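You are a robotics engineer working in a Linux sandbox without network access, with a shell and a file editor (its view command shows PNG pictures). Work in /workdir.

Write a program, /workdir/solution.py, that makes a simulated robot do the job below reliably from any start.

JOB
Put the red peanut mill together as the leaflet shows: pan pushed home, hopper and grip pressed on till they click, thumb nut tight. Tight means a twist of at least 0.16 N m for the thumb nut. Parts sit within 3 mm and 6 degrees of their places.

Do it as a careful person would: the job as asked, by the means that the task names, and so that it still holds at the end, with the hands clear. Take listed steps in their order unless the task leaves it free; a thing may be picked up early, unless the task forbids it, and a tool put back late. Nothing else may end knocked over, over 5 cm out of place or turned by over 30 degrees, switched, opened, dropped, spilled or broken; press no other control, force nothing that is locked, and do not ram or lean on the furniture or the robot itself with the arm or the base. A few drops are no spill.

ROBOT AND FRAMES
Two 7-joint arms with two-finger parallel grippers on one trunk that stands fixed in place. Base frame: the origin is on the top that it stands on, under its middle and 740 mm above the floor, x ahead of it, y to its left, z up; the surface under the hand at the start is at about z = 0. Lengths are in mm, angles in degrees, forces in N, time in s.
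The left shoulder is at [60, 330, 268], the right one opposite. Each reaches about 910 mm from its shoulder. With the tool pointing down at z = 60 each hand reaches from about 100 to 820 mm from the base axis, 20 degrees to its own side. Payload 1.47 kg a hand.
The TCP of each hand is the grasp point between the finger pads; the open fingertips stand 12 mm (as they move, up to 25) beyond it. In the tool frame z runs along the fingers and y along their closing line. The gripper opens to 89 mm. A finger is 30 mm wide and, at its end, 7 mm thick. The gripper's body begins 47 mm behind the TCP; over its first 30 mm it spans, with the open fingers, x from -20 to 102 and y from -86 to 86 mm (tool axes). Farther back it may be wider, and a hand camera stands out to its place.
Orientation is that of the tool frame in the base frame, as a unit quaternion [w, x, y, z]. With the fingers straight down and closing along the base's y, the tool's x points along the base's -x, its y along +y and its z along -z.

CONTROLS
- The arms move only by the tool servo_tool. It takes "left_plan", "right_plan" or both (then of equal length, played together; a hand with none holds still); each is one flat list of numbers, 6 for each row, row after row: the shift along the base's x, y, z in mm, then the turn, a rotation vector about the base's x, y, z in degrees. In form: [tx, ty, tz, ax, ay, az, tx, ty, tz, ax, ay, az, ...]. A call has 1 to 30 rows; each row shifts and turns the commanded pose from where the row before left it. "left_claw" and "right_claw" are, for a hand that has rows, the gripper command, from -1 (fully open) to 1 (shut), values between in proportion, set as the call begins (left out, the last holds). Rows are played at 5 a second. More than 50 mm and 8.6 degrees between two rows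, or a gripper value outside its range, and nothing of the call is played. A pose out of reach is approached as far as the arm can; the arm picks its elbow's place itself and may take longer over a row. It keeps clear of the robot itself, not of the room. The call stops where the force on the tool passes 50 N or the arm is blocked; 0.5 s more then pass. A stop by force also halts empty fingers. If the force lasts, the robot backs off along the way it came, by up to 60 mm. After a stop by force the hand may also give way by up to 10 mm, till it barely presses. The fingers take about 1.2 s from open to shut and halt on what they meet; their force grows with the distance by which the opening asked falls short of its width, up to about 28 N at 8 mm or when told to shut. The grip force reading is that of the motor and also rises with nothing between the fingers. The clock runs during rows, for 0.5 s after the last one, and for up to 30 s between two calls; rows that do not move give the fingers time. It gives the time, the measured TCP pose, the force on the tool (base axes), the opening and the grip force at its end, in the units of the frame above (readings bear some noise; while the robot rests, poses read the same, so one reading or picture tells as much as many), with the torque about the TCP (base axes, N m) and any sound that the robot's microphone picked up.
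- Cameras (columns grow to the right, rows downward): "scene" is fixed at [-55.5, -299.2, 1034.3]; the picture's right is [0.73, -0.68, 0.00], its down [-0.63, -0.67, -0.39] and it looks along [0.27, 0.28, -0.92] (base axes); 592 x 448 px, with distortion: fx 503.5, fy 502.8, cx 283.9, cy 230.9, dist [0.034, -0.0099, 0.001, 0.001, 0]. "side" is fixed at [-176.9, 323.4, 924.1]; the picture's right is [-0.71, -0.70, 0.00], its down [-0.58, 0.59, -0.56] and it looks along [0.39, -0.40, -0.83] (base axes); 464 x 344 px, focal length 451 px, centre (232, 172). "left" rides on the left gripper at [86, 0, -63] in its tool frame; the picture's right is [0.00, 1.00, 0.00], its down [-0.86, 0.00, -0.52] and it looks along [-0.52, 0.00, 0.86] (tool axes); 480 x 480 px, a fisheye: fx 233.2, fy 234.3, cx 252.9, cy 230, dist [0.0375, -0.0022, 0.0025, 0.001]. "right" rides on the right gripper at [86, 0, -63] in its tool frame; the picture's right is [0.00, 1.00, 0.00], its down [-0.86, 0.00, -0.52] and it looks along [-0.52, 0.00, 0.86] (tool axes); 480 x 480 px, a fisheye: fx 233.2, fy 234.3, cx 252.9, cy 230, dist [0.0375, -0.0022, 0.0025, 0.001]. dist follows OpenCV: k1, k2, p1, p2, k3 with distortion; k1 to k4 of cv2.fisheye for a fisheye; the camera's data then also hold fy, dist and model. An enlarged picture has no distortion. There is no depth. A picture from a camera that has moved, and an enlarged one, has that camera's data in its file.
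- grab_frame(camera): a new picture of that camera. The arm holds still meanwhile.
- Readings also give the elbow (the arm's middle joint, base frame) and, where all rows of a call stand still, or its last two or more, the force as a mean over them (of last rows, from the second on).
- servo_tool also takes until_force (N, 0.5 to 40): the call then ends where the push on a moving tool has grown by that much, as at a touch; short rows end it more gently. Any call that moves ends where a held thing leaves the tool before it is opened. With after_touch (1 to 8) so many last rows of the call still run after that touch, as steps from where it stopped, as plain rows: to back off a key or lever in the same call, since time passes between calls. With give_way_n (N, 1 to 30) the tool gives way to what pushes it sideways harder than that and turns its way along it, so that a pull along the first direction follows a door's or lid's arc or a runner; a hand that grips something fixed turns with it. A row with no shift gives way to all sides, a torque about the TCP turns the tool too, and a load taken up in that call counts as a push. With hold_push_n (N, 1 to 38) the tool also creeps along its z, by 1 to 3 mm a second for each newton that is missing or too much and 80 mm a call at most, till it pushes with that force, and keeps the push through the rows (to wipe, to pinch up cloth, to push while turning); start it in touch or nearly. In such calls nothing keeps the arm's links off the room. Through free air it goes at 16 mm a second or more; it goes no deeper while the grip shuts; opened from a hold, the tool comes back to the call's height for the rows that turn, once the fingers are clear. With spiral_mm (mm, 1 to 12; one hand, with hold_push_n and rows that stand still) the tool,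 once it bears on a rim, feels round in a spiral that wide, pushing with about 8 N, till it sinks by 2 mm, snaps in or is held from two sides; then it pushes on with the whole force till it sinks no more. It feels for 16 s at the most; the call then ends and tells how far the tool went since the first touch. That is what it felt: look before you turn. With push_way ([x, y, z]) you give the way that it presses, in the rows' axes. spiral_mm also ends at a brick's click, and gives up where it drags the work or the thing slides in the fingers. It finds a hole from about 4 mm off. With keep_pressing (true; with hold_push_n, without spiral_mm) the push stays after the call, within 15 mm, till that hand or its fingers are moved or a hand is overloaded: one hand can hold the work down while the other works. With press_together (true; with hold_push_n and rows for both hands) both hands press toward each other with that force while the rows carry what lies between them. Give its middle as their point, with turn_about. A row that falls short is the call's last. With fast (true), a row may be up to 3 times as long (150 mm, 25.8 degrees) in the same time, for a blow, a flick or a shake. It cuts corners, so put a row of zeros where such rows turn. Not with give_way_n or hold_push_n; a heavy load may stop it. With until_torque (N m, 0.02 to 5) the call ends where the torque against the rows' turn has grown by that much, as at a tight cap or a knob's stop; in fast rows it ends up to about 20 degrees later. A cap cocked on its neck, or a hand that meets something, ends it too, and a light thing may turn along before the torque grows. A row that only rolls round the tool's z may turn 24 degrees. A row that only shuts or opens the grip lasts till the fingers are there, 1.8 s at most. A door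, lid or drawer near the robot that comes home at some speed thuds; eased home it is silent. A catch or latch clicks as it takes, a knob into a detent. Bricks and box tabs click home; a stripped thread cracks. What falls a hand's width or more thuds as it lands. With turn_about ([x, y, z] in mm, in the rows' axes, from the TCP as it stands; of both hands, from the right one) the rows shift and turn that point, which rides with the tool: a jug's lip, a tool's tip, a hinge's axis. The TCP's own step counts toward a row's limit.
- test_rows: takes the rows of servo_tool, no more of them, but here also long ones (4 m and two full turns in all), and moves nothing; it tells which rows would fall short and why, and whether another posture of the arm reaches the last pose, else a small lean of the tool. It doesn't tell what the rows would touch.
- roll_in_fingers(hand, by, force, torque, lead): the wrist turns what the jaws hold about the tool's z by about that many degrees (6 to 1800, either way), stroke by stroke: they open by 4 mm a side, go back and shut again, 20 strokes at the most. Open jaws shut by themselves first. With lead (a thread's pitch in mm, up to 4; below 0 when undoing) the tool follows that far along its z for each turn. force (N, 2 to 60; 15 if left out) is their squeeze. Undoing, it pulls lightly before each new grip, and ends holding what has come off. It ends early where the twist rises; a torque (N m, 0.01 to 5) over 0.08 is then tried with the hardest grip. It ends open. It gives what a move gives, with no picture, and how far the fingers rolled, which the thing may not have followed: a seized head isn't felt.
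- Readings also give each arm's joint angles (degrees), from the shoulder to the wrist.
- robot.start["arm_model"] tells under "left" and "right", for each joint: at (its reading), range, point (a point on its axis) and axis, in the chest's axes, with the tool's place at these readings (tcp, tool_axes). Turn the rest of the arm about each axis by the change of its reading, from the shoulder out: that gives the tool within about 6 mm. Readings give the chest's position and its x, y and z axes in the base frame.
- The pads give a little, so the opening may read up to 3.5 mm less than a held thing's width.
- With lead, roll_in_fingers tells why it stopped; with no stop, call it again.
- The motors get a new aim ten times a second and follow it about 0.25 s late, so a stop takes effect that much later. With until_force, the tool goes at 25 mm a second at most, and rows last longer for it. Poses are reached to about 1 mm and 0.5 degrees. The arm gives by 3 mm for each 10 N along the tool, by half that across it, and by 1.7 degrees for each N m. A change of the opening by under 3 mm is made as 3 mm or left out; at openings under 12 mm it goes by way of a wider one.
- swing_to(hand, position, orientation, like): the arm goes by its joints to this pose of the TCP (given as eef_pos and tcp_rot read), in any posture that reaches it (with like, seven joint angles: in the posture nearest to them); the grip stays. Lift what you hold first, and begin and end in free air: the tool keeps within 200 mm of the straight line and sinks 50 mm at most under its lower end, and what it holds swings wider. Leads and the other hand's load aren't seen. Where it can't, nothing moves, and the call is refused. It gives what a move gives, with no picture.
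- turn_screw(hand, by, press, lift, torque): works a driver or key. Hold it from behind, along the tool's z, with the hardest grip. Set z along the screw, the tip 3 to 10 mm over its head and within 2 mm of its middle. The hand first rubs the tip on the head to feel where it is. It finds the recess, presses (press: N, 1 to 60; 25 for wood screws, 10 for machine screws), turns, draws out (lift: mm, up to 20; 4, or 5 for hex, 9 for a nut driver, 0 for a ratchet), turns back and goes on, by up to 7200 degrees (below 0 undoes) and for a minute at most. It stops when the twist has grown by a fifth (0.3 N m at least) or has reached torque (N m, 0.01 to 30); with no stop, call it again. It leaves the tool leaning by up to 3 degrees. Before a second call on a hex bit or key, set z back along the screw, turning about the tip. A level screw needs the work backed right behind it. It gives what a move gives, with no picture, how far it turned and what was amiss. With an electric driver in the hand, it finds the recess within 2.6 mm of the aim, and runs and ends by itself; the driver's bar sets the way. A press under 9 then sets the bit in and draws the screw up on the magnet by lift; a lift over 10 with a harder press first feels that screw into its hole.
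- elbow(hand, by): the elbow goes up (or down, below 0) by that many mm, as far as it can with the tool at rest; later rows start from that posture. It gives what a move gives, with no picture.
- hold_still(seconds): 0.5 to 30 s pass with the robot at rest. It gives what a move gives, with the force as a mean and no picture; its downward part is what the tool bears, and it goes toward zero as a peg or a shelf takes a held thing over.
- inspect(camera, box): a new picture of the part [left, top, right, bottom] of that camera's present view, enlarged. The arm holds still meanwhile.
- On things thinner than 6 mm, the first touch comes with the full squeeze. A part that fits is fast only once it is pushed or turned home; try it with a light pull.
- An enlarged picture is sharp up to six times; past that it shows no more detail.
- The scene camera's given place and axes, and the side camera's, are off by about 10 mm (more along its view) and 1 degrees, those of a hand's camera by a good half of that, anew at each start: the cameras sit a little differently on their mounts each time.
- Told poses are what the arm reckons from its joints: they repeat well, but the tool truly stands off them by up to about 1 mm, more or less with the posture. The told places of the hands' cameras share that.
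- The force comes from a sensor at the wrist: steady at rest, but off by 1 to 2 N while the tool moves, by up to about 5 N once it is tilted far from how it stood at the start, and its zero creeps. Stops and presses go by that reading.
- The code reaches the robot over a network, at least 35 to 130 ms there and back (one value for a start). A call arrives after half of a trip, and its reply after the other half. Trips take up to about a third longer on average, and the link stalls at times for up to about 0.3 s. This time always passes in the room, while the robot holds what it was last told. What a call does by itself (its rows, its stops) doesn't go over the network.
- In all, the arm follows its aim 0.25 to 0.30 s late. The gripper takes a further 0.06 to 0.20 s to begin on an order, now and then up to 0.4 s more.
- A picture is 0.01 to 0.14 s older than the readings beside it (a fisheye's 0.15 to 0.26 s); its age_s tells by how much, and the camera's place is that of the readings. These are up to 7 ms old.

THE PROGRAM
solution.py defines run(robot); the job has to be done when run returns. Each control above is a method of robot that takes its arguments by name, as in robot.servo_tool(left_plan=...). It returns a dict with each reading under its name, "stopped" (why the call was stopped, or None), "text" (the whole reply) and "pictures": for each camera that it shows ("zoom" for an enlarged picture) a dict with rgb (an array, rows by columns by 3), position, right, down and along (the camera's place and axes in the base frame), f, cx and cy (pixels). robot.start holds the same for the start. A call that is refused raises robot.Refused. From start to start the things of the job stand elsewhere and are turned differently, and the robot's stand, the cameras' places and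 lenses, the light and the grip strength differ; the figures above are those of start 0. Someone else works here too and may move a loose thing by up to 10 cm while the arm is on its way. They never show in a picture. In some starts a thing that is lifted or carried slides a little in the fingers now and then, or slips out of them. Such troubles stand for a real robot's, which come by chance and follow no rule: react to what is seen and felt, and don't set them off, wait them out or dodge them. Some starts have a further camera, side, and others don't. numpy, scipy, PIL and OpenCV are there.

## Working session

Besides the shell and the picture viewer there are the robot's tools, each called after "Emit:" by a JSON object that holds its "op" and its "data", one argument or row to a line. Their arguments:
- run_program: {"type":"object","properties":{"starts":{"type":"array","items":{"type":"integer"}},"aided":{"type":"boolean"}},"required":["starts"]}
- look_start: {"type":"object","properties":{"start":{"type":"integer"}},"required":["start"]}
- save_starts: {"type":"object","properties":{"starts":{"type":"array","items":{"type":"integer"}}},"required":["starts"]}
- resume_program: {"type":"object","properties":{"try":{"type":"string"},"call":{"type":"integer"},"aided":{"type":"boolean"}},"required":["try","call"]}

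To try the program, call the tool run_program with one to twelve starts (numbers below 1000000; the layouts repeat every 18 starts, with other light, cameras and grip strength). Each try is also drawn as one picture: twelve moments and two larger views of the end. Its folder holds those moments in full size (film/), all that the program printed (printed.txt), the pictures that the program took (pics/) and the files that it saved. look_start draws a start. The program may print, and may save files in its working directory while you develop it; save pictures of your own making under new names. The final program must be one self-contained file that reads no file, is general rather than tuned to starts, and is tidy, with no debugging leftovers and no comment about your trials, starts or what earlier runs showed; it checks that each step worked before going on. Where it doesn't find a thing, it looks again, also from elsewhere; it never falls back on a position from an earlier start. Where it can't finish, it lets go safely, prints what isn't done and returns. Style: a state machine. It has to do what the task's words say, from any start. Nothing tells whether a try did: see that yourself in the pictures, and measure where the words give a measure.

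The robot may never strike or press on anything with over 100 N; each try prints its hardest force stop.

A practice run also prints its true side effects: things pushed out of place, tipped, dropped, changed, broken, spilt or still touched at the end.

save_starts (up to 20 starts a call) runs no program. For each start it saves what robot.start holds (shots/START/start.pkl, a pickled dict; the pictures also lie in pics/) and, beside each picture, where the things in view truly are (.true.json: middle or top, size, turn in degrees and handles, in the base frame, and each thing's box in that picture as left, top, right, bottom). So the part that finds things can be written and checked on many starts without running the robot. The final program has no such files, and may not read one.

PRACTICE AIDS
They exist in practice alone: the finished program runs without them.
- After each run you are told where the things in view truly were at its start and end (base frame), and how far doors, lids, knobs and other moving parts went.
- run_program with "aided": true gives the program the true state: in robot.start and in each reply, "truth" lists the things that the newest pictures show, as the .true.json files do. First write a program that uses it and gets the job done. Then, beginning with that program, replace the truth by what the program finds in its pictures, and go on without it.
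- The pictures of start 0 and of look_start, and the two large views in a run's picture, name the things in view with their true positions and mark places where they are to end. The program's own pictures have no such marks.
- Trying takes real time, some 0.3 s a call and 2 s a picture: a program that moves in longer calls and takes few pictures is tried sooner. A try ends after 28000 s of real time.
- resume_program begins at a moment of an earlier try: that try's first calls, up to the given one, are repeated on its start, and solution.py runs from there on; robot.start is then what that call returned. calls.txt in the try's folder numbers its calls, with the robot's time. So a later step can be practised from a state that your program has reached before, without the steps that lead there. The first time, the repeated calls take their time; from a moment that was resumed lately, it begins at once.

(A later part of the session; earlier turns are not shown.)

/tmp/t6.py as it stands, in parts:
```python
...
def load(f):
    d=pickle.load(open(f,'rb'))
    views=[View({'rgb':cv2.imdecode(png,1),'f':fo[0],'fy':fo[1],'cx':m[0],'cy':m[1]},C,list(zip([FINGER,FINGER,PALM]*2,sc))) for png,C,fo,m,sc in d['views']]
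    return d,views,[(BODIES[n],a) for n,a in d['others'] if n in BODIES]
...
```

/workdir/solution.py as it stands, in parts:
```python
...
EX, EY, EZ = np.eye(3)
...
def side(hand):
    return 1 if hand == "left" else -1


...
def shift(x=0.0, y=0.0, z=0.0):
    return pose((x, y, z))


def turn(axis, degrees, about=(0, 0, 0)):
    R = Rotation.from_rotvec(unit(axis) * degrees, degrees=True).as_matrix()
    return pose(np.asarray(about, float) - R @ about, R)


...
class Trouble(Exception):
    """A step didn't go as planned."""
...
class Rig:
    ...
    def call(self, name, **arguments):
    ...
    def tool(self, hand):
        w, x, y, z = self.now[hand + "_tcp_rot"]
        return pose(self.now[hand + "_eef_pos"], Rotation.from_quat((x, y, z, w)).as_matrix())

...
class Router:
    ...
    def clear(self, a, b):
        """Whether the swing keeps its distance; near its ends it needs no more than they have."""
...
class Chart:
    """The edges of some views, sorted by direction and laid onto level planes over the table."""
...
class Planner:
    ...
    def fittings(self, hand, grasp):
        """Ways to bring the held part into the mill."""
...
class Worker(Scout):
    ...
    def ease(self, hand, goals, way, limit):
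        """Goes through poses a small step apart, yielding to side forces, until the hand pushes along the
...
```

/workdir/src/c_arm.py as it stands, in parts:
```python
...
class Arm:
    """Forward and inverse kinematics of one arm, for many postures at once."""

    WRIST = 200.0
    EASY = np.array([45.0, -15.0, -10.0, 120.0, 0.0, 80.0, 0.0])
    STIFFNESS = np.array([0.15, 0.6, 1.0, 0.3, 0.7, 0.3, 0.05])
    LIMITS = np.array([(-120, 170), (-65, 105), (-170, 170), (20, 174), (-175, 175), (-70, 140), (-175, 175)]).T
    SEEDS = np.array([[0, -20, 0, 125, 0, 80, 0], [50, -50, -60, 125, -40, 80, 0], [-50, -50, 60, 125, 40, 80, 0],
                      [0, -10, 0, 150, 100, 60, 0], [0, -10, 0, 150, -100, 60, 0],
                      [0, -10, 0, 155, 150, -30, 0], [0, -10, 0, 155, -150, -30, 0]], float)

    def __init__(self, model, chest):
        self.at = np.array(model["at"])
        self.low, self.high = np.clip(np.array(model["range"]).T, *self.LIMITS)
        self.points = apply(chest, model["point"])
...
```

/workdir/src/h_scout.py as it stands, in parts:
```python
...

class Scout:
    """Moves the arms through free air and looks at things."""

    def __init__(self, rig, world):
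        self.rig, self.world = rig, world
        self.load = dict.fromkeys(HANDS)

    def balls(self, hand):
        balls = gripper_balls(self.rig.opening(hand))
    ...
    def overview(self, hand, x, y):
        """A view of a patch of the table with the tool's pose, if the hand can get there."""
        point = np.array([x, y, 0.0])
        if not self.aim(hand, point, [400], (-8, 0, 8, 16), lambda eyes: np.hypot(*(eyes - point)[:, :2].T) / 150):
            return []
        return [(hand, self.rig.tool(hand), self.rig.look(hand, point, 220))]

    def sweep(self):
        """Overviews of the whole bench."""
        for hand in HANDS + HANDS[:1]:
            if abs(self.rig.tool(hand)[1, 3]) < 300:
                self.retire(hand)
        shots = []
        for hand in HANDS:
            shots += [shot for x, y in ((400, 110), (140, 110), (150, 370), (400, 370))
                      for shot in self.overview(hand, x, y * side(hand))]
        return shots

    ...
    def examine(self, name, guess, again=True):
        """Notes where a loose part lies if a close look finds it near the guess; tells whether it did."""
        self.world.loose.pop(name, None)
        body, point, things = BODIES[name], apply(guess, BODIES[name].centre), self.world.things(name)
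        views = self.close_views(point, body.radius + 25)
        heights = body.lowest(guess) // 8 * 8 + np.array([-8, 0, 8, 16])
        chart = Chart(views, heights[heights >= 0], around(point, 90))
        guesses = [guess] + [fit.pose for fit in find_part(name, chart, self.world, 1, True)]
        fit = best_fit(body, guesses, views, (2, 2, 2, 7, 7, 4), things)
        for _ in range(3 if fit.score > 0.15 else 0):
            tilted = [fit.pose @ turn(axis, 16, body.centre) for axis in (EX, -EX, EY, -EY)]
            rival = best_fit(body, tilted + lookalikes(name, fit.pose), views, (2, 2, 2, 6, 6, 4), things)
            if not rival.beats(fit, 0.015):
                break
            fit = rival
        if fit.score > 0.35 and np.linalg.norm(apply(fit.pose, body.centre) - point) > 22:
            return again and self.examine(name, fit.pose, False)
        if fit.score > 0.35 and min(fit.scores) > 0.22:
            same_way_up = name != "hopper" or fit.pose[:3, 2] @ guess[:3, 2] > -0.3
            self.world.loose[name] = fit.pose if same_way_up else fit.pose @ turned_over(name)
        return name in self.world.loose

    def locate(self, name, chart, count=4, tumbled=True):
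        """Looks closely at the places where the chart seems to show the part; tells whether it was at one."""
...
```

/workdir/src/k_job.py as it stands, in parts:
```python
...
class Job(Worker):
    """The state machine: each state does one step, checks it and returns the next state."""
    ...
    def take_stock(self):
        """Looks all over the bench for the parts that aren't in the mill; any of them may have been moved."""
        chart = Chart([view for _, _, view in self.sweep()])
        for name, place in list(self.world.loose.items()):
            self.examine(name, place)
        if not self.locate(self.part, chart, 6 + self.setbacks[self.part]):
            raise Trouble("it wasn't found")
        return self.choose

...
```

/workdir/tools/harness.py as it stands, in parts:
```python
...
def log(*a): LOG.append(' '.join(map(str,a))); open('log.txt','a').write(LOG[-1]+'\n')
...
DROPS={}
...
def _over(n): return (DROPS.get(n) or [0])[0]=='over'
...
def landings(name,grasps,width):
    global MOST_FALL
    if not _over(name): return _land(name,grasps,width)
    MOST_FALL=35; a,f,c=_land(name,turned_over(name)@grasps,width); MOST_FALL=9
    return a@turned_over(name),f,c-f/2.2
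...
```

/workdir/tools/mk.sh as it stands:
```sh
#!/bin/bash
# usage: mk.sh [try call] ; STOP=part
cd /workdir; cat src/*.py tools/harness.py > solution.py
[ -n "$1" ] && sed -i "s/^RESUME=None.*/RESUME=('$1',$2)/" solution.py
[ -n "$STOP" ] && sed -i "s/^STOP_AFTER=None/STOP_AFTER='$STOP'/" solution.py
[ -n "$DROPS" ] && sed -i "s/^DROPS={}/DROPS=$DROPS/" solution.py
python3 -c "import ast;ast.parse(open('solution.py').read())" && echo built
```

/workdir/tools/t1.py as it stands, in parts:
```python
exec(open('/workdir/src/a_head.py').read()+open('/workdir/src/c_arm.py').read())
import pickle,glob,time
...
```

```bash
cd /workdir && python3 - <<'E'
def sub(f,a,b):
    s=open(f).read(); assert s.count(a)==1,(f,a,s.count(a)); open(f,'w').write(s.replace(a,b))
sub('src/c_arm.py','(-65, 105)','(-55, 105)')
sub('src/h_scout.py','''        if fit.score > 0.35 and min(fit.scores) > 0.22:''','''        if fit.score > (0.4 if len(fit.scores) > 1 else 0.5) and min(fit.scores) > 0.3:''')
sub('src/h_scout.py','''    def sweep(self):
        """Overviews of the whole bench."""''','''    def sweep(self, patches=PATCHES):
        """Overviews of the bench."""''')
sub('src/h_scout.py','''            shots += [shot for x, y in ((400, 110), (140, 110), (150, 370), (400, 370))
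                      for shot in self.overview(hand, x, y * side(hand))]''','''            shots += [shot for x, y in patches for shot in self.overview(hand, x, y * side(hand))]''')
sub('src/h_scout.py','''class Scout:''','''# The middles of the overviews on the left hand's side, and of those farther out where a part may roll.
PATCHES = ((400, 110), (140, 110), (150, 370), (400, 370))
OUTSKIRTS = ((560, 400), (330, 520))


class Scout:''')
sub('src/k_job.py','''        chart = Chart([view for _, _, view in self.sweep()])
        for name, place in list(self.world.loose.items()):
            self.examine(name, place)
        if not self.locate(self.part, chart, 6 + self.setbacks[self.part]):
            raise Trouble("it wasn't found")''','''        chart = Chart([view for _, _, view in self.sweep(PATCHES + OUTSKIRTS)])
        for name, place in list(self.world.loose.items()):
            self.examine(name, place)
        if not self.locate(self.part, chart, 6):
            self.setbacks[self.part] += 2
            raise Trouble("it wasn't found")''')
f='tools/harness.py'
sub(f,"MOST_FALL=35;","MOST_FALL=60;")
sub(f,"_SKIP=(","""FAULTS=set()
def _fault(k):
    if k in FAULTS: FAULTS.discard(k); log('  ## FAULT',k); return True
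def _wrapfault():
    pick,carry,bring,gauge,done,swivel,screw,insert=Job.pick,Job.carry,Job.bring,Job.gauge,Job.done,Job.swivel,Job.screw_down,Job.insert
    ready=set()
    def p(s):
        if (DROPS.get(s.part) or [0])[0]=='nudge': DROPS[s.part].pop(0); return s.nudge
        return pick(s)
    def c(s):
        if _fault('mill_'+s.part): s.world.mill=s.world.mill@shift(25,-20)@turn(EZ,10)
        if 'practice' in FAULTS and not _over(s.part):
            o=s.planner.fittings(s.hand,s.load[s.hand])
            if o and o[0].cost<=6+3*s.repeats[s.part,'set_down']:
                log('  ## READY',s.part); s.repeats.clear(); s.setbacks.clear()
                if not DROPS.get(s.part): ready.add(s.part)
                return s.set_down
        return carry(s)
    def g(s): return (s.carry if any(s.load.values()) else s.pick) if 'practice' in FAULTS else gauge(s)
    def d(s,n): return (n in ready or n not in DROPS) if 'practice' in FAULTS else done(s,n)
    def sw(s,hand):
        swivel(s,hand)
        if _fault('crank'):
            T=s.rig.tool(hand); s.ease(hand,[turn(EZ,a,s.world.mill[:3,3])@T for a in(4,8,12,16)],-EZ,8); s.exits[hand]=[shift(z=55)@s.rig.tool(hand)]
    def sc(s,hand):
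        if not _fault('nut'): return screw(s,hand)
        s.rig.call('roll_in_fingers',hand=hand,by=500,lead=1.0,torque=0.25,force=20); s.rig.aims[hand]=s.rig.tool(hand); s.exits[hand]=[shift(z=55)@s.rig.tool(hand)]; return False
    def ins(s):
        if _fault('quit_'+s.part): return s.give_up
        return insert(s)
    review=Job.review
    def rv(s): return None if 'practice' in FAULTS else review(s)
    for n,f in dict(pick=p,carry=c,gauge=g,done=d,swivel=sw,screw_down=sc,insert=ins,review=rv).items(): f.__name__=n; setattr(Job,n,f)
_wrapfault()
_SKIP=(""")
s=open('tools/mk.sh').read().replace('python3 -c','[ -n "$FAULTS" ] && sed -i "s/^FAULTS=set()/FAULTS=$FAULTS/" solution.py\npython3 -c'); open('tools/mk.sh','w').write(s)
E
FAULTS="{'practice'}" DROPS="{'pan':['over'],'burr':['over'],'crank':['nudge','over'],'nut':['over','nudge']}" tools/mk.sh; grep -n "^DROPS\|^RESUME\|^FAULTS" solution.py
```

```text
built
2288:RESUME=None   # (try, call)
2388:DROPS={'pan':['over'],'burr':['over'],'crank':['nudge','over'],'nut':['over','nudge']}
2432:FAULTS={'practice'}
```

Emit:
{"op": "run_program", "data": {
  "starts": [16,5],
  "aided": true
}}

```text
start 16: the program ran to its end; ended at 726 s after 427 calls; force stops 0; side effects: none; picture: runs/032_start16/film.png
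truly, at the start (base frame, mm): peanut mill middle [313.0, 29.0, 90.0], turned -175.0 degrees; catch pan middle [283.0, 168.0, 26.0], turned -92.0 degrees; ring burr middle [196.0, -105.0, 20.0], turned -77.0 degrees; auger middle [126.0, -224.0, 15.0], turned 106.0 degrees; hopper cover middle [138.0, 197.0, 9.0], turned -114.0 degrees; crank middle [422.0, -160.0, 25.0], turned -145.0 degrees; hopper middle [322.0, 266.0, 36.0], turned -98.0 degrees; thumb nut middle [438.0, 327.0, 16.0], turned -141.0 degrees; crank grip middle [403.0, -316.0, 14.0], turned -129.0 degrees; mill leaflet middle [610.0, 25.0, 133.0], turned -90.0 degrees; mill board middle [335.0, 31.0, 12.0], turned -92.0 degrees
truly, at the end (base frame, mm): peanut mill middle [313.0, 29.0, 90.0], turned -175.0 degrees; catch pan middle [324.0, -228.0, 26.0], turned -180.0 degrees; ring burr middle [288.0, -127.0, 20.0], turned -135.0 degrees; auger middle [126.0, -224.0, 15.0], turned 106.0 degrees; hopper cover middle [138.0, 197.0, 9.0], turned -114.0 degrees; crank middle [424.0, -232.0, 21.0], turned 165.0 degrees; hopper middle [322.0, 266.0, 36.0], turned -98.0 degrees; thumb nut middle [432.0, -52.0, 16.0], turned -156.0 degrees; crank grip middle [403.0, -316.0, 14.0], turned -129.0 degrees; mill leaflet middle [610.0, 25.0, 133.0], turned -90.0 degrees; mill board middle [335.0, 31.0, 12.0], turned -92.0 degrees

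start 5: the program ran to its end; ended at 909 s after 519 calls; force stops 0; side effects: none; picture: runs/032_start5/film.png
truly, at the start (base frame, mm): peanut mill middle [290.0, -34.0, 90.0], turned -90.0 degrees; catch pan middle [278.0, 94.0, 26.0], turned -5.0 degrees; ring burr middle [185.0, -161.0, 17.0], turned -105.0 degrees; auger middle [209.0, -246.0, 54.0], turned 98.0 degrees; hopper cover middle [145.0, 120.0, 9.0], turned -49.0 degrees; crank middle [370.0, -189.0, 26.0], turned 47.0 degrees; hopper middle [420.0, 89.0, 36.0], turned -115.0 degrees; thumb nut middle [477.0, -188.0, 16.0], turned 6.0 degrees; crank grip middle [270.0, -276.0, 22.0], turned 11.0 degrees; mill board middle [340.0, -34.0, 12.0], turned -90.0 degrees; mill leaflet middle [609.0, -13.0, 133.0], turned -91.0 degrees
truly, at the end (base frame, mm): peanut mill middle [290.0, -34.0, 90.0], turned -90.0 degrees; catch pan middle [300.0, 186.0, 26.0], turned 136.0 degrees; ring burr middle [261.0, -174.0, 20.0], turned -90.0 degrees; auger middle [209.0, -246.0, 54.0], turned 98.0 degrees; hopper cover middle [145.0, 120.0, 9.0], turned -49.0 degrees; crank middle [438.0, 227.0, 21.0], turned 30.0 degrees; hopper middle [420.0, 89.0, 36.0], turned -115.0 degrees; thumb nut middle [440.0, -73.0, 16.0], turned 69.0 degrees; crank grip middle [272.0, -283.0, 22.0], turned -63.0 degrees; mill leaflet middle [609.0, -13.0, 133.0], turned -91.0 degrees; mill board middle [340.0, -34.0, 12.0], turned -90.0 degrees
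pan, pick: the pan isn't where it was
burr, pick: the burr isn't in the right hand
```

```bash
cd /workdir; ls; ls runs | tail -20; wc -l src/*.py
```

```text
pics
runs
shots
solution.py
src
src_025
src_028
start0
tools
view
023_start1
023_start4
024_start1
025_start3
025_start8
026_start26
026_start27
026_start33
026_start34
028_start19
028_start26
028_start30
028_start34
029_start0
030_start13
030_start4
031_start13
032_start16
032_start5
grip0.npy
   104 src/a_head.py
   161 src/b1_shapes.py
    88 src/b2_models.py
   209 src/b3_vision.py
    95 src/c_arm.py
   113 src/d_rig.py
   159 src/e_space.py
   108 src/f_find.py
    63 src/g1_world.py
    84 src/g2_locate.py
   159 src/h_scout.py
   317 src/i_plan.py
   182 src/j_work.py
   442 src/k_job.py
  2284 total
```

```bash
cd /workdir; cat runs/032_start16/log.txt | cut -c1-220 | head -150
```

```text
0 None survey (sim 0, real 0)
   mount 4 [0.54, 0.54, 0.56, 0.63] miss 0.31
   mount 4 [0.47, 0.52, 0.54, 0.54] miss 0.55
   examine 69 pan [0.56, 0.59] n1006 [283.2 168.   25.9] tilt 0 yaw -92 
      -> True truth ([283.0, 168.0, 26.0], 'tilt', 0, 'yaw', -92.0, 'at', 69)
   examine 75 hopper [0.69, 0.72] n594 [322.2 265.8  36.6] tilt 0 yaw -0 
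      -> True truth ([322.0, 266.0, 36.0], 'tilt', 0, 'yaw', -98.0, 'at', 75)
   examine 81 cover [0.71, 0.74] n679 [138.2 196.9  10.7] tilt 1 yaw -0 
      -> True truth ([138.0, 197.0, 9.0], 'tilt', 0, 'yaw', -114.0, 'at', 81)
   examine 95 crank [0.47, 0.2] n497 [304.6 104.2  10.7] tilt 123 yaw 5 
      -> False truth ([422.0, -160.0, 25.0], 'tilt', 26, 'yaw', -145.0, 'at', 95)
   examine 95 crank [0.47, 0.2] n497 [304.6 104.2  10.7] tilt 123 yaw 5 
      -> False truth ([422.0, -160.0, 25.0], 'tilt', 26, 'yaw', -145.0, 'at', 95)
   examine 102 crank [0.59, 0.69] n713 [ 422.6 -159.7   26.2] tilt 26 yaw -145 
      -> True truth ([422.0, -160.0, 25.0], 'tilt', 26, 'yaw', -145.0, 'at', 102)
   examine 108 burr [0.7, 0.57] n926 [ 196.1 -104.7   20.9] tilt 0 yaw -77 
      -> True truth ([196.0, -105.0, 20.0], 'tilt', 0, 'yaw', -77.0, 'at', 108)
   examine 114 auger [0.52, 0.48] n484 [ 126.  -224.    15.5] tilt 92 yaw -5 
      -> True truth ([126.0, -224.0, 15.0], 'tilt', 92, 'yaw', 106.0, 'at', 114)
   examine 120 nut [0.8, 0.74] n341 [439.3 327.3  17.7] tilt 1 yaw -0 
      -> True truth ([438.0, 327.0, 16.0], 'tilt', 0, 'yaw', -141.0, 'at', 120)
   examine 126 grip [0.64, 0.47] n383 [ 403.9 -316.1   14.3] tilt 84 yaw -6 
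      -> True truth ([403.0, -316.0, 14.0], 'tilt', 83, 'yaw', -129.0, 'at', 126)
126 pan pick (sim 188, real 152)
   begin right cost 16.7 w52 yaw 90 lean 30 at [-0.   8.4 29.6] q [87, 14, -11, 114, -36, 51, -78]
   confirm 131 pan [0.63] n508 [ 0.8 -0.6  0.8] [-0.2 -0.3  0.1] 
   confirm 134 pan [0.58] n473 [0.1 0.1 0.2] [-0.   0.1  0.1] 
   > 136 r  p [269.1, 168.1, 38.8] F [-0.1, 0.0, 0.4] w 52.1
138 pan carry (sim 213, real 171)
138 pan set_down (sim 213, real 171)
   begin right cost 20.9 to [  2.4 290.1  75. ] tilt 90 q [59, -9, -5, 144, -43, 92, 146]
   measure 145 pan [0.53, 0.41] n536 [-0.4 -0.1  1.5] [0.4 0.1 0.3] 
   ease 150 -11.6:0.5 -8.1:0.4 -5.5:0.2 -5.3:0.4/F3,1
  ## OVER pan
   examine 159 pan [0.53, 0.48] n823 [ 333.4 -263.6   60.3] tilt 90 yaw 15 
      -> True truth ([333.0, -264.0, 60.0], 'tilt', 90, 'yaw', 14.0, 'at', 159)
159 pan pick (sim 250, real 200)
   begin right cost 4.3 w52 yaw -90 lean -30 at [-0.  -1.6 33.1] q [60, -10, -6, 142, -43, 94, -34]
   confirm 162 pan [0.54] n505 [ 0.1 -0.9 -0.2] [ 0.2  0.  -0.1] 
   confirm 165 pan [0.61] n456 [-0.  -0.   0.1] [0.3 0.1 0. ] 
   > 167 r  p [329.7, -247.8, 83.6] F [-1.0, -0.6, 0.6] w 52.1
169 pan carry (sim 271, real 216)
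  ## READY pan
169 pan set_down (sim 271, real 216)
   begin right cost 3.5 to [  9.8 214.5   0. ] tilt 0 q [49, -15, -6, 143, -24, 75, 144]
   measure 176 pan [0.49, 0.41] n746 [-0.1 -1.1 -0.1] [-0.2 -0.2 -0. ] 
   > 181 r ['stopped in row 1 (right hand): touch'] p [324.5, -204.6, 42.2] F [-0.6, -0.4, 0.7] w 52.1
   ease 181 -12.0:0.7 -8.4:0.8 -5.5:0.7 -5.1:0.8
   examine 194 pan [0.59, 0.61] n1027 [ 324.3 -227.7   25.9] tilt 0 yaw -180 
      -> True truth ([324.0, -228.0, 26.0], 'tilt', 0, 'yaw', -180.0, 'at', 194)
194 burr pick (sim 314, real 250)
   begin right cost 16.7 w51 yaw 0 lean 45 at [-7.6  0.  35.5] q [83, -1, -6, 132, -18, 91, -20]
   confirm 197 burr [0.61] n459 [-0.3 -0.6  0. ] [-0.1  0.2  0.3] 
   confirm 200 burr [0.56] n411 [ 0.2  0.1 -0. ] [ 0.  -0.  -0.1] 
   > 202 r  p [194.8, -97.3, 44.1] F [-0.9, -0.6, 0.6] w 50.7
204 burr carry (sim 336, real 268)
204 burr set_down (sim 336, real 268)
   REFUSED swing_to it found no way there; nothing moved [ 71. -15.  -1. 148. -42.  75. 136.]
   REFUSED swing_to it found no way there; nothing moved [ 71. -15.  -1. 148. -42.  75. 136.]
   begin right cost 19.9 to [ 61.5 104.9  33.6] tilt 90 q [30, -12, -15, 144, 36, 76, -137]
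   measure 213 burr [0.66, 0.49] n756 [0.  0.2 0.6] [0.1 0.1 0.1] 
   ease 218 -12.3:0.4 -9.0:0.3 -6.1:0.6 -4.7:0.6/F3,1
  ## OVER burr
   examine 228 burr [0.57, 0.67] n848 [ 271.  -109.5   42. ] tilt 90 yaw -25 
      -> True truth ([271.0, -110.0, 42.0], 'tilt', 90, 'yaw', 134.0, 'at', 228)
228 burr pick (sim 378, real 303)
   begin right cost 3.7 w51 yaw -15 lean 45 at [-5.   1.3 40.1] q [28, -1, -11, 133, 33, 84, -125]
   confirm 232 burr [0.67] n331 [-0.5  0.6 -0. ] [ 0.1 -0.2  0.1] 
   confirm 235 burr [0.64] n346 [ 0.2 -0.3  0.1] [-0.  -0.  -0.1] 
   > 237 r  p [291.8, -128.8, 47.5] F [0.6, -0.6, 0.4] w 50.4
239 burr carry (sim 403, real 322)
  ## READY burr
239 burr set_down (sim 403, real 322)
   begin right cost 3.6 to [ 38.4 132.5   0. ] tilt 0 q [45, 11, -9, 115, 6, 98, 5]
   measure 247 burr [0.53, 0.54] n639 [0.8 0.5 0.2] [-0.1 -0.2  0.3] 
   > 253 r ['stopped in row 1 (right hand): touch'] p [293.4, -123.7, 48.8] F [-0.2, -0.5, 0.5] w 50.4
   ease 253 -12.0:0.4 -8.0:0.3 -5.9:0.5 -4.9:0.3 -4.9:0.3/F2,0
   examine 265 burr [0.66, 0.64] n922 [ 288.2 -126.4   21.1] tilt 0 yaw -136 
      -> True truth ([288.0, -127.0, 20.0], 'tilt', 0, 'yaw', -135.0, 'at', 265)
265 crank gauge (sim 444, real 363)
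265 crank pick (sim 444, real 363)
265 crank nudge (sim 444, real 363)
   > 266 r  p [285.2, -117.2, 158.5] F [-0.5, 0.0, 0.3] w 0.0
   begin right cost 5.1 to [-106.8  186.8   36.3] tilt 180 q [36, -10, -8, 137, -2, 53, -15]
   confirm 269 crank [0.65] n360 [ 0.1  0.7 -0.2] [ 0.7 -0.1 -0.2] 
  ## OVER crank
   examine 285 crank [0.63, 0.61] n718 [ 422.2 -159.8   21.5] tilt 0 yaw -144 
      -> True truth ([422.0, -160.0, 21.0], 'tilt', 0, 'yaw', -144.0, 'at', 285)
   examine 285 crank [0.63, 0.61] n718 [ 422.2 -159.8   21.5] tilt 0 yaw -144 
      -> True truth ([422.0, -160.0, 21.0], 'tilt', 0, 'yaw', -144.0, 'at', 285)
285 crank gauge (sim 481, real 392)
285 crank pick (sim 481, real 392)
   begin right cost 2.1 w29 yaw 15 lean 0 at [-0. -0. 28.] q [37, -2, -11, 130, 0, 52, -25]
   confirm 289 crank [0.67] n360 [ 0.   0.4 -0.3] [ 0.6 -0.3  0. ] 
   confirm 292 crank [0.65] n348 [ 0.3  0.2 -0. ] [ 0.2 -0.  -0. ] 
   > 294 r  p [451.0, -139.3, 35.5] F [-0.5, 0.4, 0.8] w 28.8
296 crank carry (sim 504, real 408)
  ## READY crank
296 crank set_down (sim 504, real 408)
   begin right cost 3.1 to [-120.9  262.2    0. ] tilt 0 q [25, -7, -12, 136, -2, 51, 14]
   measure 304 crank [0.49, 0.41] n378 [-0.8 -0.1  1.6] [-0.6  1.   0.3] 
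   ease 309 -11.9:0.3 -7.4:0.6 -6.1:0.5 -5.4:0.3/F3,1
   examine 321 crank [0.62, 0.54] n709 [ 424.7 -231.7   21.7] tilt 0 yaw 165 
      -> True truth ([424.0, -232.0, 21.0], 'tilt', 0, 'yaw', 165.0, 'at', 321)
321 nut pick (sim 546, real 440)
   begin left cost 18.8 w27 yaw 180 lean 45 at [10.3 -0.  29.7] q [9, 27, -11, 95, 3, 104, -3]
   confirm 325 nut [0.77] n170 [-1.4  0.5 -0.3] [-0.2  0.2  0. ] 
   confirm 328 nut [0.73] n193 [ 0.4 -0.1 -0.6] [-0.1 -0.  -0. ] 
   > 330 l  p [451.3, 327.6, 39.0] F [-0.4, 0.4, -0.1] w 26.3
332 nut carry (sim 572, real 459)
332 nut set_down (sim 572, real 459)
   REFUSED swing_to it found no way there; nothing moved [  -9.   37.    2.  102.   45.  121. -151.]
   REFUSED swing_to it found no way there; nothing moved [  -9.   37.    2.  102.   45.  121. -151.]
   REFUSED swing_to it found no way there; nothing moved [ 58.  37. -17.  96. -28. 113. 149.]
   REFUSED swing_to it found no way there; nothing moved [ 58.  37. -17.  96. -28. 113. 149.]
   begin left cost 17.5 to [  25.8 -188.9   43.5] tilt 120 q [88, 8, -9, 139, -39, 100, 158]
   measure 344 nut [0.44, 0.33] n340 [-1.  -1.2 -1. ] [-0.4  0.5  0.2] 
   ease 351 -11.4:1.5 -7.2:0.2 -6.4:0.2 -4.0:0.3 -1.9:0.2 0.7:0.5
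  ## OVER nut
   examine 370 nut [0.79, 0.76] n340 [287.5 205.2  17.1] tilt 0 yaw -0 
      -> True truth ([287.0, 205.0, 16.0], 'tilt', 0, 'yaw', -125.0, 'at', 370)
   examine 370 nut [0.79, 0.76] n340 [287.5 205.2  17.1] tilt 0 yaw -0 
      -> True truth ([287.0, 205.0, 16.0], 'tilt', 0, 'yaw', -125.0, 'at', 370)
370 nut pick (sim 633, real 511)
370 nut nudge (sim 633, real 511)
   > 371 l  p [307.5, 218.3, 162.9] F [-0.3, 0.7, -0.8] w 0.0
   begin left cost 3.5 to [   4.1 -185.2   28.9] tilt 150 q [46, -13, -8, 141, -12, 81, 74]
   confirm 374 nut [0.77] n174 [-0.4  0.2  0.4] [ 0.  -0.1 -0. ] 
   > 376 l ['stopped in row 5 (left hand): touch'] p [280.6, 215.2, 38.5] F [0.8, -0.1, 1.7] w 0.0
   examine 384 nut [0.83, 0.79] n341 [292.6 195.4  17.3] tilt 0 yaw -0 
      -> True truth ([292.0, 196.0, 16.0], 'tilt', 0, 'yaw', -126.0, 'at', 384)
384 nut pick (sim 659, real 529)
   begin right cost 1.4 w27 yaw -120 lean 0 at [ 0.   0.  27.1] q [71, 23, -5, 97, 2, 60, 5]
   confirm 388 nut [0.74] n173 [ 0.2 -1.3  0.3] [ 0.1 -0.4 -0. ] 
   confirm 391 nut [0.78] n169 [ 0. -0.  0.] [-0.  -0.4 -0. ] 
   > 393 r  p [291.9, 196.4, 36.5] F [0.1, -0.3, 0.4] w 26.9
395 nut carry (sim 684, real 546)
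  ## READY nut
395 nut set_down (sim 684, real 546)
   begin right cost 2.9 to [-110.8   71.5    1. ] tilt 0 q [46, 3, -9, 124, 1, 53, 6]
   measure 403 nut [0.62, 0.38] n292 [ 0.3  0.3 -0.3] [ 1.1 -0.5  0. ] 
   ease 409 -11.8:0.1 -8.7:0.5 -5.7:0.2 -4.4:0.2 -4.3:0.3/F5,2
   examine 421 nut [0.82, 0.82] n341 [432.8 -51.9  17.3] tilt 0 yaw -30 
      -> True truth ([432.0, -52.0, 16.0], 'tilt', 0, 'yaw', -156.0, 'at', 421)
421 None review (sim 726, real 582)
truth {'mill': ([313.0, 29.0, 90.0], 'tilt', 0, 'yaw', -175.0, 'at', 421), 'pan': ([324.0, -228.0, 26.0], 'tilt', 0, 'yaw', -180.0, 'at', 421), 'burr': ([288.0, -127.0, 20.0], 'tilt', 0, 'yaw', -135.0, 'at', 421), 'auger
end 421 sim 726.0 real 582 {} mill [315.    8.7   8. ] -175.0
```

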